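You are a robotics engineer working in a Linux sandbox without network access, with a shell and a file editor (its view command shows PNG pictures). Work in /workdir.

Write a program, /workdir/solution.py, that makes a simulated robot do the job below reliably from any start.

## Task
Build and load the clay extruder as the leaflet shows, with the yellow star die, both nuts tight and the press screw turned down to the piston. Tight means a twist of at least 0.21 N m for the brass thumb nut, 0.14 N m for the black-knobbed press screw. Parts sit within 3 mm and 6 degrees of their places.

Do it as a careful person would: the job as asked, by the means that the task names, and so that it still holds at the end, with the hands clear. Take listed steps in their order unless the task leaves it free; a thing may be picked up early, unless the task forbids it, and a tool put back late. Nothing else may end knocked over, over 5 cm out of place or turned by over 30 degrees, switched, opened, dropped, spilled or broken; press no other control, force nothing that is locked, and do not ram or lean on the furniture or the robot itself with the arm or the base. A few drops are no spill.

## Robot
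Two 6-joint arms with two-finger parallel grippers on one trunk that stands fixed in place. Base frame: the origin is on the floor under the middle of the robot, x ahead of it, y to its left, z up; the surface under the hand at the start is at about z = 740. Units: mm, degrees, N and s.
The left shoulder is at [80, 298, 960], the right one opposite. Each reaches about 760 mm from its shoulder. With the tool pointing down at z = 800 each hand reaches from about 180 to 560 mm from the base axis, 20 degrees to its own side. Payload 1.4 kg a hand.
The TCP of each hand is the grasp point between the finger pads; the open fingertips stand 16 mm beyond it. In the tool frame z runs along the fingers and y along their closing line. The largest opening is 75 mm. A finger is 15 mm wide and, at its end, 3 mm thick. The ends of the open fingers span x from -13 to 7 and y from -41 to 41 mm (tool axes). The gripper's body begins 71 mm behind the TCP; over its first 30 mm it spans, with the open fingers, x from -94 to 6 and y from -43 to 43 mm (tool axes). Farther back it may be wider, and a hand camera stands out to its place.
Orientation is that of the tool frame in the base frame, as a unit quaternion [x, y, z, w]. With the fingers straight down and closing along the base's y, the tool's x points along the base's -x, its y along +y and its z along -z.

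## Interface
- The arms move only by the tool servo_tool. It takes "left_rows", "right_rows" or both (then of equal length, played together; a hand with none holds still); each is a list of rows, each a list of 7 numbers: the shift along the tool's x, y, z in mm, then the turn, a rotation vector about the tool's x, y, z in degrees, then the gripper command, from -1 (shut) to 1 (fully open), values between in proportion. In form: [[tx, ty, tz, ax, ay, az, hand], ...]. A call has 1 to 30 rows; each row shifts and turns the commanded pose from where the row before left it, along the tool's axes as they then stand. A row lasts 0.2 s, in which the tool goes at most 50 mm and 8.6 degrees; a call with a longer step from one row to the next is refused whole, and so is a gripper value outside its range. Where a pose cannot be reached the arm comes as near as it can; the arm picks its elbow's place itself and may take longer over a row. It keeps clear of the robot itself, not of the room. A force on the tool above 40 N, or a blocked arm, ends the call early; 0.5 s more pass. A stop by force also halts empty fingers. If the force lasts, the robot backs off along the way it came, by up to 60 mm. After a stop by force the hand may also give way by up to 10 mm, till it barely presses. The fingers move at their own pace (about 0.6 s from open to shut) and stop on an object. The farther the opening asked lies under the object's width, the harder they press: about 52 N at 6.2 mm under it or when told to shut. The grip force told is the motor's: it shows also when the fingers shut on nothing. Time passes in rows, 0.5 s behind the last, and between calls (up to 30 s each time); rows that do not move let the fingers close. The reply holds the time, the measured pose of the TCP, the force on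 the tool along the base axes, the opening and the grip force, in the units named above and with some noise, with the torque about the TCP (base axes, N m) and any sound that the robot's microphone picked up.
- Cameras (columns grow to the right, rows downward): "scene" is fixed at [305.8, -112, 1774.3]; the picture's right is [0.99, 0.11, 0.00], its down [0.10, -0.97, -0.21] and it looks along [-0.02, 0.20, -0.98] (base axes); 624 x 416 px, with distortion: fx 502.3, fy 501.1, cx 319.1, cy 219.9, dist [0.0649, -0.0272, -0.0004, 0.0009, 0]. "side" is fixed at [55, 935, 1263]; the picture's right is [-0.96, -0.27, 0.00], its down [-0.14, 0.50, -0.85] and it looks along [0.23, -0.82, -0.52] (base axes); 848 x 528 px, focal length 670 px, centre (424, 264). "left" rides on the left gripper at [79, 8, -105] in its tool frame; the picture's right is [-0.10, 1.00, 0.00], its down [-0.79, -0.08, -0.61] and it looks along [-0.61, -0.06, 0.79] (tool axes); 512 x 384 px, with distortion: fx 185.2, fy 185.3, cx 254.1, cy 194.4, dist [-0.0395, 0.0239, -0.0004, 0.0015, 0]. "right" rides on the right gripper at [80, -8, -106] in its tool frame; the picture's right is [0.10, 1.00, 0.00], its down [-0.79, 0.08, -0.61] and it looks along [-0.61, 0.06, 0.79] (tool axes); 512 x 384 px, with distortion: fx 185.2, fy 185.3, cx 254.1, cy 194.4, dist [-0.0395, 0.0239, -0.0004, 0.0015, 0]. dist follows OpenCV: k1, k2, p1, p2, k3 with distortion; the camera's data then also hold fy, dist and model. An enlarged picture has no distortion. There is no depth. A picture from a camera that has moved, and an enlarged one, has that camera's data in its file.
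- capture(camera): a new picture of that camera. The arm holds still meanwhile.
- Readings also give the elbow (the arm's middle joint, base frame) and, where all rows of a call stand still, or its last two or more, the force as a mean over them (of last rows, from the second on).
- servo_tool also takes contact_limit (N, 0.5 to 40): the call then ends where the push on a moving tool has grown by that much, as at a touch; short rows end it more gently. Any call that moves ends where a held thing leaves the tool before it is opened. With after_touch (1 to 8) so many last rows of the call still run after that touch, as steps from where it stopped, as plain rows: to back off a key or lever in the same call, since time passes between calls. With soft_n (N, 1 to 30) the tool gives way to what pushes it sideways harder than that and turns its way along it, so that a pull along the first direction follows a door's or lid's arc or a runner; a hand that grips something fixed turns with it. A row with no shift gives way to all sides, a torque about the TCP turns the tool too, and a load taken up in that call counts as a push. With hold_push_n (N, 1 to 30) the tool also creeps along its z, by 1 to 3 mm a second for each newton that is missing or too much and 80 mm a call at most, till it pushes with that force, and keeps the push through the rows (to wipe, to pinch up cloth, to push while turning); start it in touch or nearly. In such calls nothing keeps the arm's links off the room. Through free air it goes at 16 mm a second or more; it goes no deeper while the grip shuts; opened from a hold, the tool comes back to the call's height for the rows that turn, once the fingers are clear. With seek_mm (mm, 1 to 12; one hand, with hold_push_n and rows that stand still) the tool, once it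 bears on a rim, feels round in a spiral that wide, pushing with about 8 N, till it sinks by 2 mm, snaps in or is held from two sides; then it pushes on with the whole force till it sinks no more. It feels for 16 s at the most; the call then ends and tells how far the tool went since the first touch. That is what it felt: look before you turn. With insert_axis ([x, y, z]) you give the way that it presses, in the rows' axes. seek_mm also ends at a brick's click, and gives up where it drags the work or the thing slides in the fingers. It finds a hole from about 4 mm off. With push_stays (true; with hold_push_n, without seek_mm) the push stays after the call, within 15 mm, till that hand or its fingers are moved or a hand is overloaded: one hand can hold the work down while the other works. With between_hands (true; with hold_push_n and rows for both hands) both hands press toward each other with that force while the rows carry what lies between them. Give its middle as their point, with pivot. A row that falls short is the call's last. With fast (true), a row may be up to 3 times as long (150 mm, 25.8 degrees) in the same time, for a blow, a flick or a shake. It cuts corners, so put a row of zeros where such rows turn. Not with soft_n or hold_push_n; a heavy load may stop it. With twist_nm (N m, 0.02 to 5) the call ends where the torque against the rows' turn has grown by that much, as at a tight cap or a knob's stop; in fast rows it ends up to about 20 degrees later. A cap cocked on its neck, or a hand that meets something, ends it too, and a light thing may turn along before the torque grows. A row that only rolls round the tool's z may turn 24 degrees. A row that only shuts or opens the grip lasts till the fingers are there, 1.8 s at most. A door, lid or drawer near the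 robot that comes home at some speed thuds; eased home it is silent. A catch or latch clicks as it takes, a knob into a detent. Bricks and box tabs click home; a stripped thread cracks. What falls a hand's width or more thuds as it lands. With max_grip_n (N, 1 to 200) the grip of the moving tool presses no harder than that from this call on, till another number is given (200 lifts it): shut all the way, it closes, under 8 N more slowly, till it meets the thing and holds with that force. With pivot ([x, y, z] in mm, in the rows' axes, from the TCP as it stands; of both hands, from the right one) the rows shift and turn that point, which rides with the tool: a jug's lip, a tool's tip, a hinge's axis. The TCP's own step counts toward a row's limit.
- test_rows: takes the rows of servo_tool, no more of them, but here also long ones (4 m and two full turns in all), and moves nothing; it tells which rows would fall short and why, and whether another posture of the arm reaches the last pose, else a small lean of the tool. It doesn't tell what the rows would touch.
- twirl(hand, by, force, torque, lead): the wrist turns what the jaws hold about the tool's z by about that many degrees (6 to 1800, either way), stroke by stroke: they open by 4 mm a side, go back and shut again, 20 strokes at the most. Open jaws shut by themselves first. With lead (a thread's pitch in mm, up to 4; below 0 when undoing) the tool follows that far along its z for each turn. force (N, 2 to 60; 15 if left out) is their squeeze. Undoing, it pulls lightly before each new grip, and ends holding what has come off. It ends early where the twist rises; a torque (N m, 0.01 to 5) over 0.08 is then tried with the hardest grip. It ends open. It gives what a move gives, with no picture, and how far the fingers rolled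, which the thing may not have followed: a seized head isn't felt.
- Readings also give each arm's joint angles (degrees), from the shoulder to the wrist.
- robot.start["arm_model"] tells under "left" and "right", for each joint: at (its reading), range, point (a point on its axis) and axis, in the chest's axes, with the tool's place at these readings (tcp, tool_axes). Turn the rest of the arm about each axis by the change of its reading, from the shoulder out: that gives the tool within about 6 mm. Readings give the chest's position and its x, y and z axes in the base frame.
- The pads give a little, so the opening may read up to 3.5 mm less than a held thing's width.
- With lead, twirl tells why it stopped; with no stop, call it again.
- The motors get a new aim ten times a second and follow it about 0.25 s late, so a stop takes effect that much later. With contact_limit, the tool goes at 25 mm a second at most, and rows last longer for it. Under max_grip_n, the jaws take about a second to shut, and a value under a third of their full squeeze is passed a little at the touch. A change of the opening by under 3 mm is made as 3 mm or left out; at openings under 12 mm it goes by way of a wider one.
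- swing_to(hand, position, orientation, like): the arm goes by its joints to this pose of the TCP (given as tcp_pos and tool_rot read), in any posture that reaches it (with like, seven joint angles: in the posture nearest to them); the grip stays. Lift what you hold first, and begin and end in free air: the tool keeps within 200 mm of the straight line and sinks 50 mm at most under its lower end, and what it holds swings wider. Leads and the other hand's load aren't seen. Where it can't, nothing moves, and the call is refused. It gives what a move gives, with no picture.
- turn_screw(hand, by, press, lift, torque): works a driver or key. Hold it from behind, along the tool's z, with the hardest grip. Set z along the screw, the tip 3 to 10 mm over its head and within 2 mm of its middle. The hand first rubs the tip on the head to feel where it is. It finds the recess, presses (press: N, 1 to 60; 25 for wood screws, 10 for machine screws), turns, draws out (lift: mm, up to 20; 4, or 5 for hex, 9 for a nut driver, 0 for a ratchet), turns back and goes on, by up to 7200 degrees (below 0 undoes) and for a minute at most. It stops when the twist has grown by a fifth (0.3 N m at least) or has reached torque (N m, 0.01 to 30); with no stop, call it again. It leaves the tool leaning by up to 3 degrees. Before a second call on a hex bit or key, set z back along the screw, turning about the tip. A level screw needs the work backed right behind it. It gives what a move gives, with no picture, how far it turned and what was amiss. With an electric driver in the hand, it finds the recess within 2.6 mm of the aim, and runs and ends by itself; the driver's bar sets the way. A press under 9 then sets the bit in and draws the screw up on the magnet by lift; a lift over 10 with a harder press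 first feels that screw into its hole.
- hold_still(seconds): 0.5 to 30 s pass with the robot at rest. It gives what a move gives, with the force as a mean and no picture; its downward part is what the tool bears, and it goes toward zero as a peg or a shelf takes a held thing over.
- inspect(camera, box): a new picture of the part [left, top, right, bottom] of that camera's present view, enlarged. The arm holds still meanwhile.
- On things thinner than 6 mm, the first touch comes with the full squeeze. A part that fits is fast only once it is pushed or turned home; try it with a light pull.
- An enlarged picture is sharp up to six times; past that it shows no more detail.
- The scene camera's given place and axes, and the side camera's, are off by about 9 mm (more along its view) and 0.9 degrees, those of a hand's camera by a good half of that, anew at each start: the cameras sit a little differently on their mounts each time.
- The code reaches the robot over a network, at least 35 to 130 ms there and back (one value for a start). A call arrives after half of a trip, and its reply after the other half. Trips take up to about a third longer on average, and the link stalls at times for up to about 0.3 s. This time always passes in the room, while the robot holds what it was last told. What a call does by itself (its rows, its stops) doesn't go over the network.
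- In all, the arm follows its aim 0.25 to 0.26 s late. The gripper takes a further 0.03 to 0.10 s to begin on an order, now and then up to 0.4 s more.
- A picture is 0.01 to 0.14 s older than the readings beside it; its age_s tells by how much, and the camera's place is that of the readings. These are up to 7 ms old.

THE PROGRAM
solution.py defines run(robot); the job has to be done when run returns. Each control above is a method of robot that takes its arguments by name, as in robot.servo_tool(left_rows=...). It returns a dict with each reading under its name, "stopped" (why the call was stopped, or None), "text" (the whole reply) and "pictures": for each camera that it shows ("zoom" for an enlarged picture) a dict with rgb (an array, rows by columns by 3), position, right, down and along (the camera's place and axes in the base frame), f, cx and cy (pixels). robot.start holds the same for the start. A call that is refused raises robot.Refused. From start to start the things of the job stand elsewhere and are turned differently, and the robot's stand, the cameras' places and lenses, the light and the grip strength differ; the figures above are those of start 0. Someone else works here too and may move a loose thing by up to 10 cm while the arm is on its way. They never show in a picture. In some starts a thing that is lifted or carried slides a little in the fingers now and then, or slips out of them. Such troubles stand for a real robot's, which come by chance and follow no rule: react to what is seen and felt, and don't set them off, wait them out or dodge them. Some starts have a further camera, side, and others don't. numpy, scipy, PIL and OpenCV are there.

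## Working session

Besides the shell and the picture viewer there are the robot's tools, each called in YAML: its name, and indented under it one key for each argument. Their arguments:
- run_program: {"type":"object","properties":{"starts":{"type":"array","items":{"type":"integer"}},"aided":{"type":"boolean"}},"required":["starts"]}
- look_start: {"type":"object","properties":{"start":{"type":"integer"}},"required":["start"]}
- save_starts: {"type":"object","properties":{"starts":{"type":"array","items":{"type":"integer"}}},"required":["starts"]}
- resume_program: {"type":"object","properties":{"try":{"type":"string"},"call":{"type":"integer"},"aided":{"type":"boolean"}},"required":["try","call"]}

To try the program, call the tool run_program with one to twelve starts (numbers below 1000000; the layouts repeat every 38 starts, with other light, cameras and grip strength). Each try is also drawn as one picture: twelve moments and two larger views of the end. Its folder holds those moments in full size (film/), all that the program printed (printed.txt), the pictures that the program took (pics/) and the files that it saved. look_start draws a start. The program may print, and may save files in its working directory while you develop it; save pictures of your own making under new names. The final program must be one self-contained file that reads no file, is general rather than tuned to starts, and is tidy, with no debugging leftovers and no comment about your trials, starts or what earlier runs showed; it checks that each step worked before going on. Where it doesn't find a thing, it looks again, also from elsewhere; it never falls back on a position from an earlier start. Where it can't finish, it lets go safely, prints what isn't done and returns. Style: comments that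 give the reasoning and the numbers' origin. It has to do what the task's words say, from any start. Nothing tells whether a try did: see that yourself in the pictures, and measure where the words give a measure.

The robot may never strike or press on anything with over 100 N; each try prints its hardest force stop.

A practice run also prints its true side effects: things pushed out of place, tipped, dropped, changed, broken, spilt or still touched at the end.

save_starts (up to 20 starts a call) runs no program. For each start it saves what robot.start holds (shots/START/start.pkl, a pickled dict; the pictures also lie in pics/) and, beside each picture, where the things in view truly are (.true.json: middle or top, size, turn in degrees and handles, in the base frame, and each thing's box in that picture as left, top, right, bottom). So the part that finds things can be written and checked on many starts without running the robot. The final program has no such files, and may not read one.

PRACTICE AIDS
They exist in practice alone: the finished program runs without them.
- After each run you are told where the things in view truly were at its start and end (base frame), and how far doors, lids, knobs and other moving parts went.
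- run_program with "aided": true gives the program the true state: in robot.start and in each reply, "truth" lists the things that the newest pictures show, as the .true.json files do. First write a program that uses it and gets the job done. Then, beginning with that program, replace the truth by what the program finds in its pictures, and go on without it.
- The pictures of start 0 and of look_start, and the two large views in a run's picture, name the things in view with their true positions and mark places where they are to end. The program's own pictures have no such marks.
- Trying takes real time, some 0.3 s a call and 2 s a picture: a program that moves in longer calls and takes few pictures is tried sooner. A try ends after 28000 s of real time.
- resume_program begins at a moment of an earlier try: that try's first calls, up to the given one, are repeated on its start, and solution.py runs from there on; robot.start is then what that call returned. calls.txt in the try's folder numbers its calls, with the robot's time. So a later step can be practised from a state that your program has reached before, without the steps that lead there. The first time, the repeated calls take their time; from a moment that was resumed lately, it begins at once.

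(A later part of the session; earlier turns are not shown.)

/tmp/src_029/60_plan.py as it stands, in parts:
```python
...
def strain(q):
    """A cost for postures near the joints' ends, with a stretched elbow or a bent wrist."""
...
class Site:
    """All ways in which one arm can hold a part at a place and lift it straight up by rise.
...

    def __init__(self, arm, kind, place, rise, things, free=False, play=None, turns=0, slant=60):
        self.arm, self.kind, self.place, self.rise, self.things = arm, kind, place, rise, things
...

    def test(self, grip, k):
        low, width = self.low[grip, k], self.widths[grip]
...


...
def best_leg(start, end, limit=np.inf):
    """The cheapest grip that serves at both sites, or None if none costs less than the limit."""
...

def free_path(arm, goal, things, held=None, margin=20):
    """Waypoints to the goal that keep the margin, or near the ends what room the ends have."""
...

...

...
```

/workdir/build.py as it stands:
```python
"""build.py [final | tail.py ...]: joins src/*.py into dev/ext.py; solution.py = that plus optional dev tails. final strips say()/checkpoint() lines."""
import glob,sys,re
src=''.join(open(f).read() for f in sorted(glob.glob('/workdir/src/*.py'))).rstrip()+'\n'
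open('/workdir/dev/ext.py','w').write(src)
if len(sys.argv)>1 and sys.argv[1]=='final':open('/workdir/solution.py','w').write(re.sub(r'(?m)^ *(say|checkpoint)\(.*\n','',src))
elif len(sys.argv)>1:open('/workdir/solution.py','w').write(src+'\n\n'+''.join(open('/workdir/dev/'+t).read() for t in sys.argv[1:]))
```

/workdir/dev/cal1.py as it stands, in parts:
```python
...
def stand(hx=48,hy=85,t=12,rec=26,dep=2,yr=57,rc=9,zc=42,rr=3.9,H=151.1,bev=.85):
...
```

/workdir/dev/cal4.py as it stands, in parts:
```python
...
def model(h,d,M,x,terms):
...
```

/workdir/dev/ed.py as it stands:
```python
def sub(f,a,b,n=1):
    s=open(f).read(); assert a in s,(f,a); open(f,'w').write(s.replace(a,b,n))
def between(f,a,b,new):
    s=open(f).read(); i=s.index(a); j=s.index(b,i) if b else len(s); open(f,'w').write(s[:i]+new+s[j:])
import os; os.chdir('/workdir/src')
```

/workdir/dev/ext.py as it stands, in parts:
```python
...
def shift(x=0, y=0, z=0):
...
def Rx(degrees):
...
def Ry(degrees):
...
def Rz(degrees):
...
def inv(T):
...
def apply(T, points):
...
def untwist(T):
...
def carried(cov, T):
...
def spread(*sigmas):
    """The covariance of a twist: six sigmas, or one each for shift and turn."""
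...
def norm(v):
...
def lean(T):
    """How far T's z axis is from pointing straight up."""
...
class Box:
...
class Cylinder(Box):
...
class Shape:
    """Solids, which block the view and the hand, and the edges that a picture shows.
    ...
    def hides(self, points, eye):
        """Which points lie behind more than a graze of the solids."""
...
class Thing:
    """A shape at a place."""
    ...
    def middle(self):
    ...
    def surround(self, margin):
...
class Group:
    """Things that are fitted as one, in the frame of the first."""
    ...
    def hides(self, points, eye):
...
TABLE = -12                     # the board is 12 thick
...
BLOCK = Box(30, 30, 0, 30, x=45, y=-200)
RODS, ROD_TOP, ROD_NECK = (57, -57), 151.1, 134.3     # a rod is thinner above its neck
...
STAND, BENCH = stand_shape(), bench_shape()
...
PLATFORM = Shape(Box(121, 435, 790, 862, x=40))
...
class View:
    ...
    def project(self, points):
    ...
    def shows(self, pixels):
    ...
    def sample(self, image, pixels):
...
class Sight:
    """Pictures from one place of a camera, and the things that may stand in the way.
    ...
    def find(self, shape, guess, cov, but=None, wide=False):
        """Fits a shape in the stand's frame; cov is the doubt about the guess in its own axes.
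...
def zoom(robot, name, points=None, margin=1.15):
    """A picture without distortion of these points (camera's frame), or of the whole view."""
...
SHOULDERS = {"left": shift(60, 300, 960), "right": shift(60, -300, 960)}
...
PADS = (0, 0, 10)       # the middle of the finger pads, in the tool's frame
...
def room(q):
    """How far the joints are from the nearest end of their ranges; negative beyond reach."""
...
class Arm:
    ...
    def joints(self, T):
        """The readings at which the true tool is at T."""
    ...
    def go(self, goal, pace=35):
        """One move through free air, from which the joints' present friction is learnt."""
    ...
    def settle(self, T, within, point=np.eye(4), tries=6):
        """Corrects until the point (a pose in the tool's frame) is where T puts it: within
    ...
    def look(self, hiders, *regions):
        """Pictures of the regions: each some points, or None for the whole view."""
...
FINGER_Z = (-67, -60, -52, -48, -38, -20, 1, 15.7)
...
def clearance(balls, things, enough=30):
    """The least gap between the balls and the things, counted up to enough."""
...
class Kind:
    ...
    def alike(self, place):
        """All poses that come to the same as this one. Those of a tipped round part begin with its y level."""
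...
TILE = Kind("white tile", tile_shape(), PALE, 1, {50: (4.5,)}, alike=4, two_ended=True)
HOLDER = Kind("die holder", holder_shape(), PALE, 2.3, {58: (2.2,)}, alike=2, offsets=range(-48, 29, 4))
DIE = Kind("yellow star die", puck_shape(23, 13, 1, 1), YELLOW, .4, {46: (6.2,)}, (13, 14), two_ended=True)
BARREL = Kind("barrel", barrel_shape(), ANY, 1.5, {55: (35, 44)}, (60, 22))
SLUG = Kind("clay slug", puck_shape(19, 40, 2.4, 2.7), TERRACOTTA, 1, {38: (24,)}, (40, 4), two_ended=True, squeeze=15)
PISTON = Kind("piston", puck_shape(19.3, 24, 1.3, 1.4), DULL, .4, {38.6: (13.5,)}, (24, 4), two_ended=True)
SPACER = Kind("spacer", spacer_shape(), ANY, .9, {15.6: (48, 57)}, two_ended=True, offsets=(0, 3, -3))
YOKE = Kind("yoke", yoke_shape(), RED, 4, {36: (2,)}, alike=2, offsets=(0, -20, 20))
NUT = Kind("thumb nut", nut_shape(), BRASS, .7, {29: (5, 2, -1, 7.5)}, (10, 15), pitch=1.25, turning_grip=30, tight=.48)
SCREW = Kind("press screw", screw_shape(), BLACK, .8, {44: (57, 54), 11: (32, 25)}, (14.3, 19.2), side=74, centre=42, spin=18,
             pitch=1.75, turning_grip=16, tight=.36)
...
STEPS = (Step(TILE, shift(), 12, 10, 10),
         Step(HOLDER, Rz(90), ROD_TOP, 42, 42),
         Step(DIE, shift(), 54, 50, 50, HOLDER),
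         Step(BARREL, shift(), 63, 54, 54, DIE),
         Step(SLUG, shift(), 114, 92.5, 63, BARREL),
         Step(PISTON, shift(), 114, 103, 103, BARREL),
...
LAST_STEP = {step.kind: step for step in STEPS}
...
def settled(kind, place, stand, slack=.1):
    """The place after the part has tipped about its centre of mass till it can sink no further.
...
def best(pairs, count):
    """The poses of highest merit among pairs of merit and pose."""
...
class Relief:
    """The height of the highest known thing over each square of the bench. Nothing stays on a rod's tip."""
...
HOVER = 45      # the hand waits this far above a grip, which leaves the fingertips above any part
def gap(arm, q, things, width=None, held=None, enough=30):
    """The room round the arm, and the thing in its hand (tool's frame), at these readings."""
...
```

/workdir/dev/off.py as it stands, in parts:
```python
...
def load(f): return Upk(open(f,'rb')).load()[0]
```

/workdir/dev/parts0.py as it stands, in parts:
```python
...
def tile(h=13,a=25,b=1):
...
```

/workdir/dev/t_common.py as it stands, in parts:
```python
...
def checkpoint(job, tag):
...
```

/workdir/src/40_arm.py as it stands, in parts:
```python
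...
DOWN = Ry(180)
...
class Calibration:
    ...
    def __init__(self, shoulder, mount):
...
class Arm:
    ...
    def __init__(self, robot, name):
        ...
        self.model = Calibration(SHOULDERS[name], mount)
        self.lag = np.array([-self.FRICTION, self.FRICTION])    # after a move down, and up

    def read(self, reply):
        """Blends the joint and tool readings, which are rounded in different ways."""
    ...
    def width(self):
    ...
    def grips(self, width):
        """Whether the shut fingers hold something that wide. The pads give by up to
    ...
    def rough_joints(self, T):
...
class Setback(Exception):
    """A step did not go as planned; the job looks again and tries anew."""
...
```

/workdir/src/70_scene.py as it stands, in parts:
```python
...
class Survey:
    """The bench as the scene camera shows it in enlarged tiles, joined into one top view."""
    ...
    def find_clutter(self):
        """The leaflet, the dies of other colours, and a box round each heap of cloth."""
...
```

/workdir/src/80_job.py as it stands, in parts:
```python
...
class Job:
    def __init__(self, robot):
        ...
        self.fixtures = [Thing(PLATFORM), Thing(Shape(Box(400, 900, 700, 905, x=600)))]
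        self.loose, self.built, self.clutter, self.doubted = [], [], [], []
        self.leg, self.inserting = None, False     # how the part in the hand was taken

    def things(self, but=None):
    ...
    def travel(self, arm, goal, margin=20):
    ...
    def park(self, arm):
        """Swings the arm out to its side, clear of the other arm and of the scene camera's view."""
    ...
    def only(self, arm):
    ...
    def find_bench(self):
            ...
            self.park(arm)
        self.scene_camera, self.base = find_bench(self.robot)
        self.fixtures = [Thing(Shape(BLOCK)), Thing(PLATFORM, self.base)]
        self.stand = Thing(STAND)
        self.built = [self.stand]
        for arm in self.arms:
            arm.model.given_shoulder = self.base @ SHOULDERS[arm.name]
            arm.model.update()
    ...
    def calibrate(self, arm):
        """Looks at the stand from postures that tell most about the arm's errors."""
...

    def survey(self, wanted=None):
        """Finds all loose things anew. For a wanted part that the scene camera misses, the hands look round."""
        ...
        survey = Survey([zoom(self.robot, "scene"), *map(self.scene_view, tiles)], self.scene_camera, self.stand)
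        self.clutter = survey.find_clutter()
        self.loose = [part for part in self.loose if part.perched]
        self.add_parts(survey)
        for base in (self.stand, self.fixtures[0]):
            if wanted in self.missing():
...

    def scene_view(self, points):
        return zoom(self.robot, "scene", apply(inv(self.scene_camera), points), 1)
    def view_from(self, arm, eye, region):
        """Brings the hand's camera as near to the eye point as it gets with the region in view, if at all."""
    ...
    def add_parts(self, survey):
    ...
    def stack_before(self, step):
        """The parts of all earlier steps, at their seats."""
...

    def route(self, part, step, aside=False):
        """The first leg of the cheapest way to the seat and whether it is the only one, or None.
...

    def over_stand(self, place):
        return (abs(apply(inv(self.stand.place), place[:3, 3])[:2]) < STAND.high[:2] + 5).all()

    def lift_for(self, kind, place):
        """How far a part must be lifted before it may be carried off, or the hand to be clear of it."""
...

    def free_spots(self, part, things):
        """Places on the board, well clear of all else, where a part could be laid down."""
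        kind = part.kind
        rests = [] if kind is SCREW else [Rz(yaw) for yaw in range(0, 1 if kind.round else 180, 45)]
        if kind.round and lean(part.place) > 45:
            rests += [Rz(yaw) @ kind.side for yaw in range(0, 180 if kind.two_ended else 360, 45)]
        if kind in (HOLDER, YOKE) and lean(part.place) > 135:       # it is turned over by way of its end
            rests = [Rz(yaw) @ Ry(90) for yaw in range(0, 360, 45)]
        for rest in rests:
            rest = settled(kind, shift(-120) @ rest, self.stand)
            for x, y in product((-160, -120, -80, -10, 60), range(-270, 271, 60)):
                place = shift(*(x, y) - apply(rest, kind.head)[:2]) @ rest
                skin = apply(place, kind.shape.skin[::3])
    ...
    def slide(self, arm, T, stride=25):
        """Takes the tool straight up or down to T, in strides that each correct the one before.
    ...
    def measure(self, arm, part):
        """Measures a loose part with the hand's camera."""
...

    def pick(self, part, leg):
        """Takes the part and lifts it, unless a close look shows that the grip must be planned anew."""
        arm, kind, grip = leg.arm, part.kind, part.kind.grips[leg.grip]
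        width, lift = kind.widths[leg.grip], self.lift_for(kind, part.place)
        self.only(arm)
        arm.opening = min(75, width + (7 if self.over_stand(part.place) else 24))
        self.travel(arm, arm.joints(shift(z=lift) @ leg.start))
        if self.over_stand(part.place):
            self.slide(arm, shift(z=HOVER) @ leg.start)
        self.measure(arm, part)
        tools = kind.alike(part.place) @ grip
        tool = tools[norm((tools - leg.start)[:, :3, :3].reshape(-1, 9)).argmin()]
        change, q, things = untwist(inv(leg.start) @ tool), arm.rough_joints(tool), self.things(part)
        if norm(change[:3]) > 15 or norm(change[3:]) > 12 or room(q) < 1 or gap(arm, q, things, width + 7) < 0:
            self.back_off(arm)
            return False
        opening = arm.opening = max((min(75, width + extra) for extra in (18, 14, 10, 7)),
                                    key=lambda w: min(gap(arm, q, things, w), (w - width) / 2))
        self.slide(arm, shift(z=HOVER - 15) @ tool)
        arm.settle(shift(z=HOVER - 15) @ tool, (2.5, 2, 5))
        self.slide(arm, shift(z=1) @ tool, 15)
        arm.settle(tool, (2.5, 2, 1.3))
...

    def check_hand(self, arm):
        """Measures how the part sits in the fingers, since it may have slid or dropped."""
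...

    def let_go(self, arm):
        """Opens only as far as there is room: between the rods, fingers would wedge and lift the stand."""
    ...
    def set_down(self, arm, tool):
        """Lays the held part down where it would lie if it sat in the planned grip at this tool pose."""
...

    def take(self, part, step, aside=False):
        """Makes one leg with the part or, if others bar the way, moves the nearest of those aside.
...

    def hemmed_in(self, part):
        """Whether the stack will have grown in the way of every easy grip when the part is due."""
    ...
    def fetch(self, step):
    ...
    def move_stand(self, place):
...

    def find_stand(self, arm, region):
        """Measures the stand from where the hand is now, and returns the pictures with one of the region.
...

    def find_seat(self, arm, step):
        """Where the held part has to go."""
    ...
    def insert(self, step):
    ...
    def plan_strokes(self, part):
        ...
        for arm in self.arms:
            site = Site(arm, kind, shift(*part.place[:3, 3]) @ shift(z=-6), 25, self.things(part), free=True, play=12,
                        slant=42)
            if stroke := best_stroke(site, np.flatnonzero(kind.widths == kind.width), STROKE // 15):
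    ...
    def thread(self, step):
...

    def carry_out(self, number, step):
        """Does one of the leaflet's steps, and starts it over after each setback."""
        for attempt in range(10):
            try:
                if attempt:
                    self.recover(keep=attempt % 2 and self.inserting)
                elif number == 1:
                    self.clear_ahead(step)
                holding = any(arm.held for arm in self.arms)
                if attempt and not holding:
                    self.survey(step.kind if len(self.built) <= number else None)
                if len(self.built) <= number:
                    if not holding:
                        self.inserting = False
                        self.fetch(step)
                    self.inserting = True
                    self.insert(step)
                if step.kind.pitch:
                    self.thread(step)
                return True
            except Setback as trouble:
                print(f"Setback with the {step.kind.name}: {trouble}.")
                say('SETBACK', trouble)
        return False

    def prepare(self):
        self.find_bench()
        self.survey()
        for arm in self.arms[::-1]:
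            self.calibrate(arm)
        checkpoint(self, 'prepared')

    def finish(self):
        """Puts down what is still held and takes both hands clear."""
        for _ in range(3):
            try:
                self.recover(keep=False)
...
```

```bash
cd /workdir && cat > /tmp/e.py <<'E'
exec(open('/workdir/dev/ed.py').read())
between('60_plan.py','    def __init__(self, arm, kind, place, rise','    def test(','''    def __init__(self, arm, kind, place, rise, things, play=7, slant=60, steepest=61, turns=0):
        """The fingers are open by play beyond the part's width. A tilt of the tool by slant costs 1; beyond
        61 degrees the hand's back strikes the table. The hand must also be free for so many turns of 15 degrees."""
        self.arm, self.kind, self.rise, self.things = arm, kind, rise, things
        self.widths, self.turns = kind.widths + play, np.arange(turns + 1)
        self.tools = kind.alike(place)[None] @ kind.grips[:, None]
        self.low, high = (arm.rough_joints(shift(z=z) @ self.tools) for z in (0, rise))
        self.costs = np.mean([np.roll(strain(self.low) + strain(high), k, 1) for k in self.turns], 0) / 2
        tilts = np.degrees(np.arccos(np.clip(-self.tools[..., 2, 2], -1, 1)))
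        self.costs += np.where(tilts < steepest, (tilts / slant) ** 2, np.inf)
        for tool in arm.failures:       # a pose like one that has failed is tried only if the others are worse
            change = (self.tools - tool)[..., :3, :]
            self.costs += 4 * ((norm(norm(change[..., :3])) < .5) & (norm(change[..., 3]) < 25))
        self.tested = np.zeros(self.costs.shape, bool)

''')
sub('40_arm.py','''        self.lag = np.array([-self.FRICTION, self.FRICTION])    # after a move down, and up
''','''        self.lag = np.array([-self.FRICTION, self.FRICTION])    # after a move down, and up
        self.failures = []      # tool poses at which something went wrong
''')
between('80_job.py','    def route(','    def over_stand(','''    def resting_sites(self, kind, place, things):
        """For each arm, the ways to take a part from a place or lay it there. The rods leave the fingers little play."""
        options = dict(play=4, steepest=100) if self.over_stand(place) else {}
        return [Site(arm, kind, place, self.lift_for(kind, place), things, **options) for arm in self.arms]

    def seat_sites(self, step, things):
        """The ways to hold a part at its seat. At the end of the arms' reach no grip
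        clears the rods all the way down, and the holder must slide the rest by itself."""
        for arm, early in product(self.arms, (0, 14, 28) if step.kind is HOLDER else (0,)):
            height = step.release + early
            site = Site(arm, step.kind, self.stand.place @ step.spot @ shift(z=height), max(ROD_TOP + 12 - height, 25),
                        things, play=3, slant=30, steepest=100, turns=2 * bool(step.kind.pitch))
            blind = (site.tools @ arm.model.mount)[..., 2, 2] > .2      # the camera looks up, away from the stand
            site.costs += early / 2 + 10 * blind
            yield site

    def route(self, part, step, things, aside=False, clear_of=()):
        """The first leg of the cheapest way to the seat and whether it is the only one, or None.

        A part that is only moved aside for now must stay within reach when its step comes.
        A leg costs about 5; laying the part down on the way is counted as 8 more.
        """
        starts = self.resting_sites(part.kind, part.place, things)
        things = things + (self.stack_before(step) if aside else [])
        ends = list(self.seat_sites(step, things))
        way, least = None, 60
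        for start, end in () if aside else product(starts, ends):
            if leg := best_leg(start, end, least):
                way, least = (leg, True), leg.cost
        detours = []
        for place in self.free_spots(part, [*things, *clear_of]) if least > 14 else ():
            stops = self.resting_sites(part.kind, place, things)
            for start, stop in zip(starts, stops):
                if first := best_leg(start, stop, least - 9):
                    for again, end in product(stops, ends):
                        if second := best_leg(again, end, least - 8 - first.cost):
                            way, least = (first, False), first.cost + second.cost + 8
                    detours.append((-first.cost - lean(place) / 10, (first, False)))
        if not way and detours and lean(part.place) > 45:       # a tipped part may need more legs
            return best(detours, 1)[0]
        return way

''')
between('80_job.py','    def free_spots(','        for rest in rests:','''    def free_spots(self, part, things):
        """Places on the board, well clear of all else, where a part could be laid down."""
        kind, tipped = part.kind, lean(part.place)
        flat = [Rz(yaw) for yaw in range(0, 1 if kind.round else 180, 45)]
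        rests = [] if kind is SCREW else list(flat)
        if kind.round and tipped > 45:
            rests += [Rz(yaw) @ kind.side for yaw in range(0, 180 if kind.two_ended else 360, 45)]
        if tipped > 135 and not kind.two_ended:
            rests += [T @ Rx(180) for T in flat]
        if kind in (HOLDER, YOKE) and tipped > 135:     # it is turned over by way of its end
            rests += [Rz(yaw) @ Ry(90) for yaw in range(0, 360, 45)]
''')
between('80_job.py','    def take(','    def hemmed_in(','''    def next_leg(self, part, step, aside):
        """The part to move next, its leg, and whether that ends at the seat.
        If loose parts bar every way, the nearest of those is moved aside first."""
        if way := self.route(part, step, self.things(part), aside):
            return part, *way
        if self.route(part, step, [thing for thing in self.things() if thing not in self.loose], aside):
            around = Thing(Shape(Cylinder(130, 0, 80)), shift(*part.middle[:2]))
            for other in sorted(self.loose, key=lambda other: norm(other.middle - part.middle))[1:4]:
                if way := self.route(other, LAST_STEP[other.kind], self.things(other), True, [around]):
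                    return other, *way
        raise Setback(f"no grip takes the {part.kind.name} to its place")

    def take(self, part, step, aside=False):
        """Makes one leg for the part. Tells whether it is now held in a grip that serves at its seat."""
        part, leg, direct = self.next_leg(part, step, aside)
        say('ROUTE', part.kind.name, leg.arm.name, leg.cost, part.kind.widths[leg.grip], untwist(part.kind.grips[leg.grip] @ DOWN), leg.end[:3, 3], direct)
        self.leg, self.aimed_at = leg, leg.start
        if not self.pick(part, leg):
            return False
        self.aimed_at = leg.end
        if not direct:
            self.set_down(leg.arm, leg.end)
        return direct

''')
sub('80_job.py','''25, self.things(part), free=True, play=12,
                        slant=42)''','''25, self.things(part),
                        play=12, slant=42, steepest=100)''')
E
python3 /tmp/e.py; python3 build.py; cat > dev/trt.py <<'E'
"""route statistics for random places: trt.py mode(moved|dropped) n seed"""
exec(open("/workdir/dev/off.py").read())
import glob,copy
def say(*a): pass
def first(s):
    d=[d for d in sorted(glob.glob(f'/workdir/runs/0[2-9]*_start{s}')) if glob.glob(d+'/ck_*') and glob.glob(d+'/sv_*')]
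    if not d: return None
    return sorted(glob.glob(d[-1]+'/ck_*'),key=lambda f:int(f.split('_')[-1][:-4]))[0]
CK={s:first(s) for s in range(20) if first(s)}
def scene(s,n,mode,rng):
    job=load(CK[s]); step=STEPS[n]
    for arm in job.arms: arm.failures=[]
    for k in range(n if mode=='dropped' else 0):
        st=STEPS[k]; p=min((p for p in job.loose if p.kind is st.kind),key=lambda p: norm(p.place[:3,3]-st.spot[:3,3])); job.loose.remove(p)
        p.place=st.spot@shift(z=st.seat); job.built.append(p)
    part=min((p for p in job.loose if p.kind is step.kind),key=lambda p: norm(p.place[:3,3]-step.spot[:3,3])); home=part.place
    relief=Relief(job.things(part))
    while True:
        if mode=='moved':
            a=rng.uniform(0,360); r=rng.uniform(30,100)
            T=shift(r*np.cos(np.radians(a)),r*np.sin(np.radians(a)))@home@np.eye(4); T=shift(*apply(T,part.kind.head))@Rz(rng.uniform(-40,40))@shift(*-apply(T,part.kind.head))@T
        else:
            at=(home[:3,3]*rng.uniform(-1,1).clip(0)+np.r_[rng.normal(size=2)*70,0])*(1,1,0)
            flat=[T for T in part.kind.lies if lean(T)%180<1]; side=[T for T in part.kind.lies if lean(T)%180>1]
            ps={TILE:0,HOLDER:0,YOKE:0,DIE:.1,NUT:.1,PISTON:.3,SLUG:.6,BARREL:.6,SPACER:1,SCREW:1}[part.kind]
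            L=side if rng.random()<ps else flat
            T=Rz(rng.uniform(0,360))@L[rng.integers(len(L))]; T=shift(*at-apply(T,part.kind.head))@T
        T=settled(part.kind,T,job.stand)
        skin=apply(T,part.shape.skin)
        if clearance(np.c_[skin,0*skin[:,0]],[t for t in job.things(part) if t is not job.stand]+[Thing(Shape(*STAND.solids[1:]))])>1: break
    part.place=T; part.perched=job.over_stand(T)
    return job,part,step
def solve(job,part,step,mode):
    legs=[]
    for _ in range(6):
        try: p,leg,direct=job.next_leg(part,step,False)
        except Setback: return False,legs
        legs.append((p.kind.name[:6],leg.arm.name[0],round(float(leg.cost),1)))
        if direct: return True,legs
        p.place=leg.end@inv(p.kind.grips[leg.grip]); p.perched=False
    return False,legs
if __name__=='__main__':
    mode,N,seed=sys.argv[1],int(sys.argv[2]),int(sys.argv[3]); tally={}
    for i in range(seed,seed+N):
        rng=np.random.default_rng(i); s=list(CK)[rng.integers(len(CK))]; n=i%12
        job,part,step=scene(s,n,mode,rng); t=time.time(); at=apply(part.place,part.kind.head).round(); ln=round(lean(part.place))
        ok,legs=solve(job,part,step,mode); tally.setdefault(part.kind.name,[]).append(ok)
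        if not ok or time.time()-t>25: print(i,'s',s,round(-job.base[0,3]),part.kind.name,at,ln,ok,legs,round(time.time()-t),flush=True)
    print({k:f'{sum(v)}/{len(v)}' for k,v in tally.items()})
E
(timeout 560 python3 dev/trt.py moved 120 0 > /tmp/mv.txt 2>&1 &  timeout 560 python3 dev/trt.py dropped 120 0 > /tmp/dr.txt 2>&1; wait); cut -c1-200 /tmp/mv.txt; cut -c1-200 /tmp/dr.txt
```

```text
59 s 14 509 press screw [ 194. -267.   11.] 73 False [] 2
{'white tile': '10/10', 'die holder': '10/10', 'yellow star die': '10/10', 'barrel': '10/10', 'clay slug': '10/10', 'piston': '10/10', 'spacer': '20/20', 'yoke': '10/10', 'thumb nut': '20/20', 'press 
Traceback (most recent call last):
  File "/workdir/dev/trt.py", line 46, in <module>
    job,part,step=scene(s,n,mode,rng); t=time.time(); at=apply(part.place,part.kind.head).round(); ln=round(lean(part.place))
                  ~~~~~^^^^^^^^^^^^^^
  File "/workdir/dev/trt.py", line 23, in scene
    at=(home[:3,3]*rng.uniform(-1,1).clip(0)+np.r_[rng.normal(size=2)*70,0])*(1,1,0)
                   ^^^^^^^^^^^^^^^^^^^^^^
AttributeError: 'float' object has no attribute 'clip'
```

```bash
cd /workdir && sed -i 's/rng.uniform(-1,1).clip(0)/max(0,rng.uniform(-1,1))/' dev/trt.py; (timeout 560 python3 dev/trt.py dropped 180 0 > /tmp/mv.txt 2>&1 &  timeout 560 python3 dev/trt.py dropped 180 180 > /tmp/dr.txt 2>&1; wait); cut -c1-250 /tmp/mv.txt; cut -c1-250 /tmp/dr.txt
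```

```text
8 s 12 468 yoke [105. -46.   6.] 10 False [] 0
13 s 16 530 die holder [50. 49. 17.] 166 False [] 3
18 s 16 530 spacer [71. -8. 12.] 78 False [] 5
36 s 6 530 white tile [-18. -17.  18.] 0 False [] 0
58 s 9 424 thumb nut [-280. -317.   -2.] 0 False [] 3
72 s 18 431 white tile [57. 35. 14.] 16 False [] 0
85 s 12 468 die holder [-65. -65.  12.] 12 False [] 1
102 s 7 533 spacer [ 76. -48.   8.] 90 False [] 5
105 s 5 528 thumb nut [ 225. -263.   -7.] 180 False [] 7
106 s 9 424 thumb nut [37. 63. 22.] 0 False [] 3
113 s 5 528 piston [ 35. -43.  24.] 0 False [] 0
120 s 5 528 white tile [  2. -50.  18.] 0 False [] 0
139 s 7 533 spacer [98. 32.  7.] 86 False [] 5
143 s 16 530 press screw [113. -74.  10.] 86 False [] 4
144 s 5 528 white tile [70. 24. 12.] 13 False [] 0
153 s 12 468 thumb nut [48. 27. 16.] 167 False [] 9
167 s 13 427 press screw [67. 21. 21.] 86 False [] 4
175 s 13 427 spacer [ 90. -16.   7.] 89 False [] 5
{'white tile': '11/15', 'die holder': '13/15', 'yellow star die': '15/15', 'barrel': '15/15', 'clay slug': '15/15', 'piston': '14/15', 'spacer': '26/30', 'yoke': '14/15', 'thumb nut': '26/30', 'press screw': '13/15'}
185 s 5 528 piston [57. 22. 19.] 22 False [] 0
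189 s 7 533 thumb nut [ 72. -44.  10.] 0 False [] 1
192 s 14 509 white tile [-9. -2. 18.] 0 False [] 0
198 s 7 533 spacer [108.  -8.   4.] 104 False [] 5
217 s 13 427 die holder [79. 98. 10.] 11 False [] 1
222 s 7 533 spacer [ 98. -44.   7.] 92 False [] 5
228 s 11 494 white tile [ -1. -15.  18.] 0 False [] 0
239 s 14 509 press screw [132.  17.   9.] 86 False [] 4
251 s 1 467 press screw [ 199. -179.   10.] 74 False [] 4
253 s 10 430 die holder [61. 40. 13.] 165 False [] 3
263 s 15 414 press screw [50. 48. 33.] 74 False [] 5
271 s 18 431 spacer [149. -40.  -4.] 90 False [] 5
284 s 4 408 yoke [-42.  37.  22.] 180 False [] 2
286 s 5 528 thumb nut [ 140. -126.   -2.] 0 False [] 1
295 s 3 452 spacer [89. 32.  7.] 90 False [] 5
322 s 1 467 thumb nut [ 45. -30.  17.] 180 False [] 9
332 s 7 533 yoke [-69. -72.  11.] 19 False [] 0
333 s 5 528 thumb nut [  8. -99.   6.] 176 False [] 8
345 s 5 528 thumb nut [ 48. -69.  16.] 156 False [] 8
350 s 6 530 yellow star die [ 50. -66.  14.] 21 False [] 0
354 s 12 468 spacer [ 64. -50.  15.] 79 False [] 6
{'white tile': '13/15', 'die holder': '13/15', 'yellow star die': '14/15', 'barrel': '15/15', 'clay slug': '15/15', 'piston': '14/15', 'spacer': '25/30', 'yoke': '13/15', 'thumb nut': '25/30', 'press screw': '12/15'}
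```

```bash
cd /workdir
cat > /tmp/e.py <<'E'
exec(open('/workdir/dev/ed.py').read())
f='80_job.py'
sub(f,'''        self.leg, self.inserting = None, False     # how the part in the hand was taken
''','''        self.leg, self.gripped = None, None     # how the part in the hand was taken, and how it sat then
        self.aimed_at, self.inserting = None, False
        self.stand = self.scene_camera = self.surveyed = None
''')
sub(f,'''        self.scene_camera, self.base = find_bench(self.robot)
        self.fixtures = [Thing(Shape(BLOCK)), Thing(PLATFORM, self.base)]
''','''        self.scene_camera, base = find_bench(self.robot)
        self.fixtures = [Thing(Shape(BLOCK)), Thing(PLATFORM, base)]
''')
sub(f,'arm.model.given_shoulder = self.base @','arm.model.given_shoulder = base @')
sub(f,'''        self.clutter = survey.find_clutter()
''','''        self.clutter, self.surveyed = survey.find_clutter(), survey.views[0]
''')
sub(f,'''    def scene_view(self, points):''','''    def anything_moved(self):
        """Whether the scene camera's picture of any loose thing has changed since the survey."""
        for arm in self.arms:
            self.park(arm)
        now, before = zoom(self.robot, "scene"), self.surveyed
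        change = norm(now.tone * np.median(before.tone / now.tone, (0, 1)) - before.tone)[..., None]
        for thing in (*self.loose, *self.clutter):
            pixels = now.project(apply(inv(self.scene_camera) @ thing.place, thing.shape.skin))
            say('   change', getattr(getattr(thing, 'kind', 0), 'name', 'clutter'), (now.sample(change, pixels) > 1.5).mean(), np.percentile(now.sample(change, pixels), 70))
            if (now.sample(change, pixels) > 1.5).mean() > .3:
                return True
        return False

    def scene_view(self, points):''')
between(f,'    def pick(','        self.slide(arm, shift(z=HOVER - 15) @ tool)','''    def pick(self, part, leg):
        """Takes the part and lifts it, unless a close look shows that the grip must be planned anew."""
        arm, kind, grip = leg.arm, part.kind, part.kind.grips[leg.grip]
        width, lift, play = kind.widths[leg.grip], self.lift_for(kind, part.place), self.play(part.place)
        self.only(arm)
        arm.opening = min(75, width + (play if self.over_stand(part.place) else 24))
        self.travel(arm, arm.joints(shift(z=lift) @ leg.start))
        if self.over_stand(part.place):
            self.slide(arm, shift(z=HOVER) @ leg.start)
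        self.measure(arm, part)
        tools = kind.alike(part.place) @ grip
        tool = tools[norm((tools - leg.start)[:, :3, :3].reshape(-1, 9)).argmin()]
        change, q, things = untwist(inv(leg.start) @ tool), arm.rough_joints(tool), self.things(part)
        if norm(change[:3]) > 15 or norm(change[3:]) > 12 or room(q) < 1 or gap(arm, q, things, width + play) < 0:
            self.back_off(arm)
            return False
        opening = arm.opening = max((min(75, width + extra) for extra in (18, 14, 10, 7, play)),
                                    key=lambda w: min(gap(arm, q, things, w), (w - width) / 2))
''')
sub(f,'''        arm.settle(shift(z=HOVER - 15) @ tool, (2.5, 2, 5))
''','''        arm.settle(shift(z=HOVER - 15) @ tool, (2.5, min(2, (opening - width) / 4), 5))
''')
sub(f,'''        """For each arm, the ways to take a part from a place or lay it there. The rods leave the fingers little play."""
        options = dict(play=4, steepest=100) if self.over_stand(place) else {}
        return [Site(arm, kind, place, self.lift_for(kind, place), things, **options) for arm in self.arms]
''','''        """For each arm, the ways to take a part from a place or lay it there."""
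        return [Site(arm, kind, place, self.lift_for(kind, place), things, self.play(place),
                     steepest=100 if self.over_stand(place) else 61) for arm in self.arms]
''')
sub(f,'''    def lift_for(self''','''    def play(self, place):
        """By how much the fingers must open beyond a part's width; the rods leave them little room."""
        return 4 if self.over_stand(place) else 7

    def lift_for(self''')
between(f,'    def check_hand(','    def let_go(','''    def check_hand(self, arm, sure=False):
        """Measures how the part sits in the fingers, since it may have slid or dropped."""
        part, tool = arm.held, arm.tool
        if not arm.grips(part.kind.widths[self.leg.grip]):
            raise Setback(f"the {part.kind.name} slipped out of the fingers")
        seen = Thing(part.shape, tool @ part.place)
        sight = arm.look([*self.things(), seen], seen.surround(10))
        sight.doubt = spread(.1, .03)
        pads = inv(self.gripped) @ shift(*PADS)
        snug = carried(spread(.4, 1, .4, .7, 1.5, .8), pads) + spread(.01, .01, .01, .01, .01, part.kind.spin)
        # A round part may roll a little between the pads as they close, but it keeps its height.
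        along = np.cross(pads[:3, 1], (0, 0, 1))
        snug[:3, :3] += np.outer(along, along) * (1.5 if part.kind.round else .5) ** 2
        slid = snug + carried(spread(4, .1, 4, .1, 8, .1), pads)
        still, moved = (sight.find(part.shape, tool @ self.gripped, cov, seen, wide=True) for cov in (snug, slid))
        say('  hand', arm.width, still.score, moved.score, untwist(inv(tool) @ (moved if moved.score > still.score + .04 else still).pose @ inv(self.gripped)), 'foot', (inv(tool) @ (moved if moved.score > still.score + .04 else still).pose - part.place)[:3, 3])
        if moved.score < still.score + .04:
            part.place = inv(tool) @ still.pose
        elif sure:
            part.place = self.gripped = inv(tool) @ moved.pose
        else:       # edges behind the part may have misled; they look different from higher up
            self.slide(arm, shift(z=15) @ tool)
            self.check_hand(arm, sure=True)

''')
between(f,'    def find_stand(','    def find_seat(','''    def find_stand(self, arm, region, elsewhere=True):
        """Measures the stand, if possible from where the hand is, and returns the pictures with one of the region.

        From some sides little of the stand shows, so the parts that fit its rods closely are
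        first fitted along with it.
        """
        held = [Thing(arm.held.shape, arm.tool @ arm.held.place)] if arm.held else []
        sight = arm.look([*self.things(), *held], None, region)
        rigid = [self.stand, *(part for part in self.built[1:] if part.kind in (HOLDER, SPACER, YOKE))]
        rough = Sight(sight.views, sight.camera, sight.doubt, [h for h in sight.hiders if h not in rigid])
        found = rough.find(Group(*rigid), self.stand.place, spread(1, 1, .2, .05, .05, .5))
        if found.score < .55:
            pushed = rough.find(Group(*rigid), self.stand.place, spread(6, 6, .2, .05, .05, 4), wide=True)
            found = pushed if pushed.score > found.score + .08 else found
        say('  stand', found.score, found.count, untwist(found.pose))
        if found.score < .4 or found.count < 60:
            back = arm.q
            if not (elsewhere and self.view_from(arm, (-150, 0, 330), STAND.corners)):
                raise Setback("the stand is not where it was")
            sight = self.find_stand(arm, region, elsewhere=False)
            self.travel(arm, back)
            return sight
        sight.doubt = carried(found.cov, inv(sight.camera) @ found.pose)
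        self.move_stand(found.pose)
        if len(rigid) > 1:
            self.move_stand(sight.find(STAND, found.pose, spread(.5, .5, .1, .02, .02, .3), self.stand).pose)
        return sight

''')
between(f,'    def carry_out(','    def finish(','''    def carry_out(self, number, step):
        """Does one of the leaflet's steps, and starts it over after each setback."""
        for attempt in range(10):
            try:
                self.aimed_at = None
                if attempt:
                    self.recover(keep=attempt % 2 and self.inserting)
                due, holding = len(self.built) <= number, any(arm.held for arm in self.arms)
                if not holding and (attempt or self.anything_moved()):
                    self.survey(step.kind if due else None)
                if due:
                    if not holding:
                        self.inserting = False
                        self.fetch(step)
                    self.inserting = True
                    self.insert(step)
                    self.aimed_at = None
                if step.kind.pitch:
                    self.thread(step)
                return True
            except Setback as trouble:
                print(f"Setback with the {step.kind.name}: {trouble}.")
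                say('SETBACK', trouble)
                if self.aimed_at is not None:
                    self.leg.arm.failures.append(self.aimed_at)
        return False

    def prepare(self):
        self.find_bench()
        self.survey()
        for arm in self.arms[::-1]:
            self.calibrate(arm)
        self.fixtures[1].place = arm.model.shoulder @ inv(SHOULDERS[arm.name])
        checkpoint(self, 'prepared')

''')
E
python3 /tmp/e.py; grep -n "def hemmed_in" -A24 src/80_job.py; grep -h " stand " runs/029*/log.txt | awk '{print int($6/20)*20}' | sort -n | uniq -c | head -8
```

```text
410:    def hemmed_in(self, part):
411-        """Whether the stack will have grown in the way of every easy grip when the part is due."""
412-        things = [*self.fixtures, *self.clutter, self.stand, *self.stack_before(LAST_STEP[part.kind])]
413-        sites = [Site(arm, part.kind, part.place, HOVER, things) for arm in self.arms]
414-        return norm((part.middle - self.stand.middle)[:2]) < 220 and not any(best_leg(s, s, 14) for s in sites)
415-
416-    def clear_ahead(self, step):
417-        for part in [part for part in self.loose if part.kind is not step.kind]:
418-            for _ in range(3):
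419-                if self.hemmed_in(part):
420-                    self.take(part, LAST_STEP[part.kind], aside=True)
421-
422-    def fetch(self, step):
423-        """Gets a part into a grip that serves at its seat, laying it down on the way if need be."""
424-        for _ in range(7):
425-            parts = [part for part in self.loose if part.kind is step.kind]
426-            if not parts:
427-                raise Setback(f"the {step.kind.name} is not to be seen")
428-            if self.take(min(parts, key=lambda part: norm(part.place[:3, 3] - step.spot[:3, 3])), step):
429-                return
430-        raise Setback(f"the {step.kind.name} does not come into a good grip")
431-
432-    def move_stand(self, place):
433-        for part in self.built[1:]:
434-            part.place = place @ inv(self.stand.place) @ part.place
      5 0
      2 80
      2 100
      2 140
      2 180
      5 200
      8 220
      5 240
```

```bash
cd /workdir && cat > /tmp/e.py <<'E'
exec(open('/workdir/dev/ed.py').read())
f='80_job.py'
between(f,'    def survey(','        for base in (self.stand','''    def overview(self):
        for arm in self.arms:
            self.park(arm)
        return zoom(self.robot, "scene")

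    def unmoved(self, things, view):
        """Those things that look the same in the scene camera's view as at the last survey, or are hidden."""
        kept = []
        for thing in things:
            before, points = self.surveyed.tone, apply(thing.place, thing.shape.skin)
            change = norm(view.tone * np.median(before / view.tone, (0, 1)) - before)[..., None]
            pixels = view.project(apply(inv(self.scene_camera), points))
            shown = view.shows(pixels)
            for built in self.built:
                shown &= ~built.shape.hides(apply(inv(built.place), points), (inv(built.place) @ self.scene_camera)[:3, 3])
            # Grain changes the tone by less than 1.
            say('   change', getattr(getattr(thing, 'kind', 0), 'name', 'clutter'), (view.sample(change, pixels)[shown] > 1.5).sum() / max(shown.sum(), 1), np.percentile(view.sample(change, pixels), 70))
            if (view.sample(change, pixels)[shown] > 1.5).sum() <= .3 * shown.sum():
                kept.append(thing)
        return kept

    def anything_moved(self):
        things = self.loose + self.clutter
        return self.unmoved(things, self.overview()) != things

    def survey(self, wanted=None):
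        """Finds the loose things anew. For a wanted part that the scene camera misses, the hands look round."""
        whole = self.overview()
        tiles = [Shape(Box(120, 110, TABLE, 40, x, y)).corners for y in range(-400, 401, 200) for x in (-120, 100)]
        survey = Survey([whole, *map(self.scene_view, tiles)], self.scene_camera, self.stand)
        self.loose = [part for part in self.loose if part.perched or self.unmoved([part], whole)]
        self.clutter, self.surveyed = survey.find_clutter(), whole
        self.add_parts(survey)
''')
between(f,'    def anything_moved(self):\n        """Whether','    def scene_view(','')
between(f,'    def hemmed_in(','        for _ in range(7):','''    def hemmed_in(self, part):
        """Whether the stack will have grown in the way of every easy grip when the part is due."""
        things = [*self.fixtures, *self.clutter, self.stand, *self.stack_before(LAST_STEP[part.kind])]
        return (norm((part.middle - self.stand.middle)[:2]) < 220
                and not any(best_leg(site, site, 14) for site in self.resting_sites(part.kind, part.place, things)))

    def clear_ahead(self, step):
        """Moves the parts of later steps away from the stand while they can still be reached."""
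        for part in [part for part in self.loose if part.kind is not step.kind]:
            while self.cleared.count(part.kind) < 4 and self.hemmed_in(part):
                self.cleared.append(part.kind)
                if way := self.next_leg(part, LAST_STEP[part.kind], aside=True):
                    self.take(*way)

    def fetch(self, step):
        """Gets a part into a grip that serves at its seat, laying it down on the way if need be."""
        self.clear_ahead(step)
''')
sub(f,'''            if self.take(min(parts, key=lambda part: norm(part.place[:3, 3] - step.spot[:3, 3])), step):
                return
''','''            part = min(parts, key=lambda part: norm(part.place[:3, 3] - step.spot[:3, 3]))
            if not (way := self.next_leg(part, step)):
                raise Setback(f"no grip takes the {part.kind.name} to its place")
            if self.take(*way):
                return
''')
sub(f,'''        raise Setback(f"no grip takes the {part.kind.name} to its place")

    def take(self, part, step, aside=False):
        """Makes one leg for the part. Tells whether it is now held in a grip that serves at its seat."""
        part, leg, direct = self.next_leg(part, step, aside)
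''','''
    def take(self, part, leg, direct):
        """Makes one leg with the part. Tells whether it is now held in a grip that serves at its seat."""
''')
sub(f,'def next_leg(self, part, step, aside):','def next_leg(self, part, step, aside=False):')
sub(f,'its leg, and whether that ends at the seat.\n','its leg, and whether that ends at the seat; or None.\n')
sub(f,"self.loose, self.built, self.clutter, self.doubted = [], [], [], []","self.loose, self.built, self.clutter = [], [], []\n        self.doubted, self.cleared = [], []     # where parts were missed, and the kinds that were moved aside")
sub('../dev/trt.py',"""        try: p,leg,direct=job.next_leg(part,step,False)
        except Setback: return False,legs
""","""        way=job.next_leg(part,step,False)
        if not way: return False,legs
        p,leg,direct=way
""")
sub('../dev/trt.py',"round(-job.base[0,3])","round(-job.fixtures[1].place[0,3])")
E
python3 /tmp/e.py; python3 build.py; sed -n '/def next_leg/,/def hemmed_in/p' src/80_job.py
```

```text
    def next_leg(self, part, step, aside=False):
        """The part to move next, its leg, and whether that ends at the seat; or None.
        If loose parts bar every way, the nearest of those is moved aside first."""
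        if way := self.route(part, step, self.things(part), aside):
            return part, *way
        if self.route(part, step, [thing for thing in self.things() if thing not in self.loose], aside):
            around = Thing(Shape(Cylinder(130, 0, 80)), shift(*part.middle[:2]))
            for other in sorted(self.loose, key=lambda other: norm(other.middle - part.middle))[1:4]:
                if way := self.route(other, LAST_STEP[other.kind], self.things(other), True, [around]):
                    return other, *way

    def take(self, part, leg, direct):
        """Makes one leg with the part. Tells whether it is now held in a grip that serves at its seat."""
        say('ROUTE', part.kind.name, leg.arm.name, leg.cost, part.kind.widths[leg.grip], untwist(part.kind.grips[leg.grip] @ DOWN), leg.end[:3, 3], direct)
        self.leg, self.aimed_at = leg, leg.start
        if not self.pick(part, leg):
            return False
        self.aimed_at = leg.end
        if not direct:
            self.set_down(leg.arm, leg.end)
        return direct

    def hemmed_in(self, part):
```

```bash
cd /workdir && cat > /tmp/e.py <<'E'
exec(open('/workdir/dev/ed.py').read())
f='60_plan.py'
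sub(f,'''def free_path(''','''class Poke:
    """Stands in for a kind of part at a site where the shut fingertips only push, slanted to any side."""

    grips = np.array([Ry(tilt) @ Rz(roll) @ DOWN @ shift(z=-FINGER_Z[-1])
                      for tilt in range(0, 61, 15) for roll in range(0, 360, 30)])
    widths = np.zeros(len(grips))
    alike = staticmethod(lambda place: place @ NUT.turns)


def best_push(sites):
    """The cost and the tool poses of the easiest attitude that serves at all the sites, or None."""
    while True:
        totals = sum(site.costs for site in sites) / len(sites)
        at = np.unravel_index(totals.argmin(), totals.shape)
        if totals[at] == np.inf:
            return None
        untested = [site for site in sites if not site.tested[at]]
        if not untested:
            return totals[at], [site.tools[at] for site in sites]
        untested[0].test(*at)


def free_path(''')
f='80_job.py'
sub(f,'''    def hemmed_in(self, part):''','''    def grip_cost(self, kind, place, things, limit):
        """The cost of the easiest grip on a part at that place, or the limit."""
        legs = [best_leg(site, site, limit) for site in self.resting_sites(kind, place, things)]
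        return min([leg.cost for leg in legs if leg], default=limit)

    def shoves(self, part):
        """The free level shifts of a part, best first: to where a grip is easy, or else toward open space."""
        things, skin, rated = self.things(part), apply(shift(z=3) @ part.place, part.shape.skin), []
        for yaw in range(0, 360, 30):
            for length in range(10, 91, 10):
                move = length * Rz(yaw)[:3, 0]
                if clearance(np.c_[skin + move, np.zeros(len(skin))], things) < 0:
                    break
                if length % 30 == 0:
                    place = settled(part.kind, shift(*move) @ part.place, self.stand)
                    x, y, _ = apply(place, part.kind.centre)
                    worth = min(np.hypot(x, y), 180) / 10 - abs(x + 100) / 20
                    rated.append((worth - self.grip_cost(part.kind, place, things, 40), move))
        return best(rated, 20)

    def plan_push(self, part):
        """The arm and the poses of the shut fingers that push a part through its middle, or None."""
        skin, centre = apply(part.place, part.shape.skin), apply(part.place, part.kind.centre)
        low, lift = skin[:, 2].min(), self.lift_for(part.kind, part.place)
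        for move in self.shoves(part):
            way, plans = move / norm(move), []
            rear = centre + way * ((skin - centre) @ way).min()
            for arm, z in product(self.arms, (low + 7, min(centre[2] + 3, low + 18))):
                spots = np.linspace(rear - 14 * way, rear + move - 5 * way, int(norm(move) / 15) + 2)
                sites = [Site(arm, Poke, shift(*spot[:2], z), lift * (n in (0, len(spots) - 1)),
                              self.things(part if n else None), play=0) for n, spot in enumerate(spots)]
                if push := best_push(sites):
                    plans.append((-push[0], (arm, push[1])))
            if plans:
                say('PUSH', part.kind.name, centre, move, max(p[0] for p in plans))
                return best(plans, 1)[0]

    def push(self, part):
        """Pushes a part that no grip reaches a little way off, and finds it again."""
        if not (plan := self.plan_push(part)):
            self.loose.remove(part)     # perhaps it was seen wrongly
            raise Setback(f"no hand gets at the {part.kind.name}")
        (arm, tools), lift = plan, self.lift_for(part.kind, part.place)
        self.only(arm)
        arm.grip(0, max_grip_n=15)
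        self.travel(arm, arm.joints(shift(z=lift) @ tools[0]))
        self.loose.remove(part)
        arm.failures.append(tools[0])
        self.slide(arm, shift(z=20) @ tools[0])
        arm.settle(shift(z=20) @ tools[0], (2, 2, 3))
        self.slide(arm, tools[0], 10)
        for tool in (*tools[1:], tools[-2]):
            arm.go(arm.joints(tool), pace=5)
        self.lift(arm, lift)
        self.survey(part.kind)

    def hemmed_in(self, part):''')
sub(f,'''        return (norm((part.middle - self.stand.middle)[:2]) < 220
                and not any(best_leg(site, site, 14) for site in self.resting_sites(part.kind, part.place, things)))
''','''        return norm((part.middle - self.stand.middle)[:2]) < 220 and self.grip_cost(part.kind, part.place, things, 14) == 14
''')
sub(f,'''                raise Setback(f"no grip takes the {part.kind.name} to its place")
            if self.take(*way):''','''                self.push(part)
            elif self.take(*way):''')
sub('../dev/trt.py','''        if not way: return False,legs
''','''        if not way:
            plan=job.plan_push(part)
            if not plan: return False,legs
            mv=(plan[1][-1]-plan[1][0])[:3,3]; mv*=1-9/norm(mv); part.place=settled(part.kind,shift(*mv)@part.place,job.stand); legs.append(tuple(map(int,mv[:2]))); continue
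''')
sub('../dev/trt.py','for i in range(seed,seed+N):','for i in (range(seed,seed+N) if N else map(int,sys.argv[4:])):')
sub('../dev/trt.py','if not ok or time.time()-t>25','if not ok or not N or time.time()-t>25')
E
python3 /tmp/e.py; python3 build.py; A=$(awk '/False/{print $1}' /tmp/mv.txt | tr '\n' ' '); B=$(awk '/False/{print $1}' /tmp/dr.txt| tr '\n' ' '); echo $A $B > /tmp/hard.txt; (timeout 570 python3 dev/trt.py dropped 0 0 $A > /tmp/mv2.txt 2>&1 &  timeout 570 python3 dev/trt.py dropped 0 0 $B > /tmp/dr2.txt 2>&1; wait); cut -c1-190 /tmp/mv2.txt /tmp/dr2.txt
```

```text
8 s 12 468 yoke [105. -46.   6.] 10 True [(0, -90), ('yoke', 'r', 3.0)] 1
13 s 16 530 die holder [50. 49. 17.] 166 True [(15, -25), ('die ho', 'l', 11.5), ('die ho', 'l', 7.5)] 6
18 s 16 530 spacer [71. -8. 12.] 78 False [] 20
36 s 6 530 white tile [-18. -17.  18.] 0 True [(-77, -45), ('white ', 'l', 5.1)] 2
58 s 9 424 thumb nut [-280. -317.   -2.] 0 False [] 76
72 s 18 431 white tile [57. 35. 14.] 16 True [(0, 89), ('white ', 'l', 4.8)] 4
85 s 12 468 die holder [-65. -65.  12.] 12 True [(-14, 25), (0, 90), ('die ho', 'l', 7.5)] 8
102 s 7 533 spacer [ 76. -48.   8.] 90 True [(30, 51), ('spacer', 'l', 6.2)] 10
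105 s 5 528 thumb nut [ 225. -263.   -7.] 180 False [(15, 25)] 19
106 s 9 424 thumb nut [37. 63. 22.] 0 True [(-44, 77), ('thumb ', 'l', 0.1)] 13
113 s 5 528 piston [ 35. -43.  24.] 0 False [] 7
120 s 5 528 white tile [  2. -50.  18.] 0 False [] 0
139 s 7 533 spacer [98. 32.  7.] 86 True [(0, 90), ('spacer', 'l', 6.7)] 7
143 s 16 530 press screw [113. -74.  10.] 86 True [(25, 14), (0, -60), ('press ', 'l', 6.5), ('press ', 'l', 2.9)] 15
144 s 5 528 white tile [70. 24. 12.] 13 True [(0, 29), ('white ', 'l', 6.8)] 2
153 s 12 468 thumb nut [48. 27. 16.] 167 True [(0, 29), (0, 90), ('thumb ', 'l', 7.4), ('thumb ', 'r', 4.1)] 42
167 s 13 427 press screw [67. 21. 21.] 86 True [(0, -60), ('press ', 'r', 4.1), ('press ', 'l', 2.0)] 27
175 s 13 427 spacer [ 90. -16.   7.] 89 True [(0, 90), ('spacer', 'l', 9.0)] 10
{'yoke': '1/1', 'die holder': '2/2', 'spacer': '3/4', 'white tile': '3/4', 'thumb nut': '2/4', 'piston': '0/1', 'press screw': '2/2'}
185 s 5 528 piston [57. 22. 19.] 22 False [] 10
189 s 7 533 thumb nut [ 72. -44.  10.] 0 True [(15, 25), ('thumb ', 'l', 6.5)] 8
192 s 14 509 white tile [-9. -2. 18.] 0 True [(-89, 0), ('white ', 'l', 5.0)] 2
198 s 7 533 spacer [108.  -8.   4.] 104 True [(0, -60), ('spacer', 'r', 4.7), ('spacer', 'l', 2.0)] 11
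217 s 13 427 die holder [79. 98. 10.] 11 True [(0, 30), ('die ho', 'l', 25.4)] 2
222 s 7 533 spacer [ 98. -44.   7.] 92 True [(14, 25), (14, -25), (0, -59), ('spacer', 'r', 3.5), ('spacer', 'l', 2.0)] 28
228 s 11 494 white tile [ -1. -15.  18.] 0 True [(-90, 0), ('white ', 'l', 4.6)] 2
239 s 14 509 press screw [132.  17.   9.] 86 True [(0, 90), ('press ', 'l', 1.7), ('press ', 'l', 3.0)] 7
251 s 1 467 press screw [ 199. -179.   10.] 74 True [(-90, 0), ('press ', 'r', 0.6), ('press ', 'l', 2.1)] 6
253 s 10 430 die holder [61. 40. 13.] 165 True [(29, 0), ('die ho', 'l', 7.5), ('die ho', 'l', 5.6)] 14
263 s 15 414 press screw [50. 48. 33.] 74 False [] 24
271 s 18 431 spacer [149. -40.  -4.] 90 True [(-30, -51), ('spacer', 'l', 8.6)] 9
284 s 4 408 yoke [-42.  37.  22.] 180 True [(0, 90), ('yoke', 'r', 4.5), ('yoke', 'l', 5.2)] 16
286 s 5 528 thumb nut [ 140. -126.   -2.] 0 True [(0, -90), ('thumb ', 'r', 2.5)] 3
295 s 3 452 spacer [89. 32.  7.] 90 True [(0, -90), ('spacer', 'r', 9.2)] 11
322 s 1 467 thumb nut [ 45. -30.  17.] 180 False [] 31
332 s 7 533 yoke [-69. -72.  11.] 19 True [(-30, -51), (-77, 45), ('yoke', 'l', 3.7)] 4
333 s 5 528 thumb nut [  8. -99.   6.] 176 False [] 17
345 s 5 528 thumb nut [ 48. -69.  16.] 156 False [(51, 30)] 27
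350 s 6 530 yellow star die [ 50. -66.  14.] 21 True [(25, 14), ('yellow', 'l', 6.9)] 4
354 s 12 468 spacer [ 64. -50.  15.] 79 True [(0, -90), ('spacer', 'l', 7.4)] 15
{'piston': '0/1', 'thumb nut': '2/5', 'white tile': '2/2', 'spacer': '5/5', 'die holder': '2/2', 'press screw': '2/3', 'yoke': '2/2', 'yellow star die': '1/1'}
```

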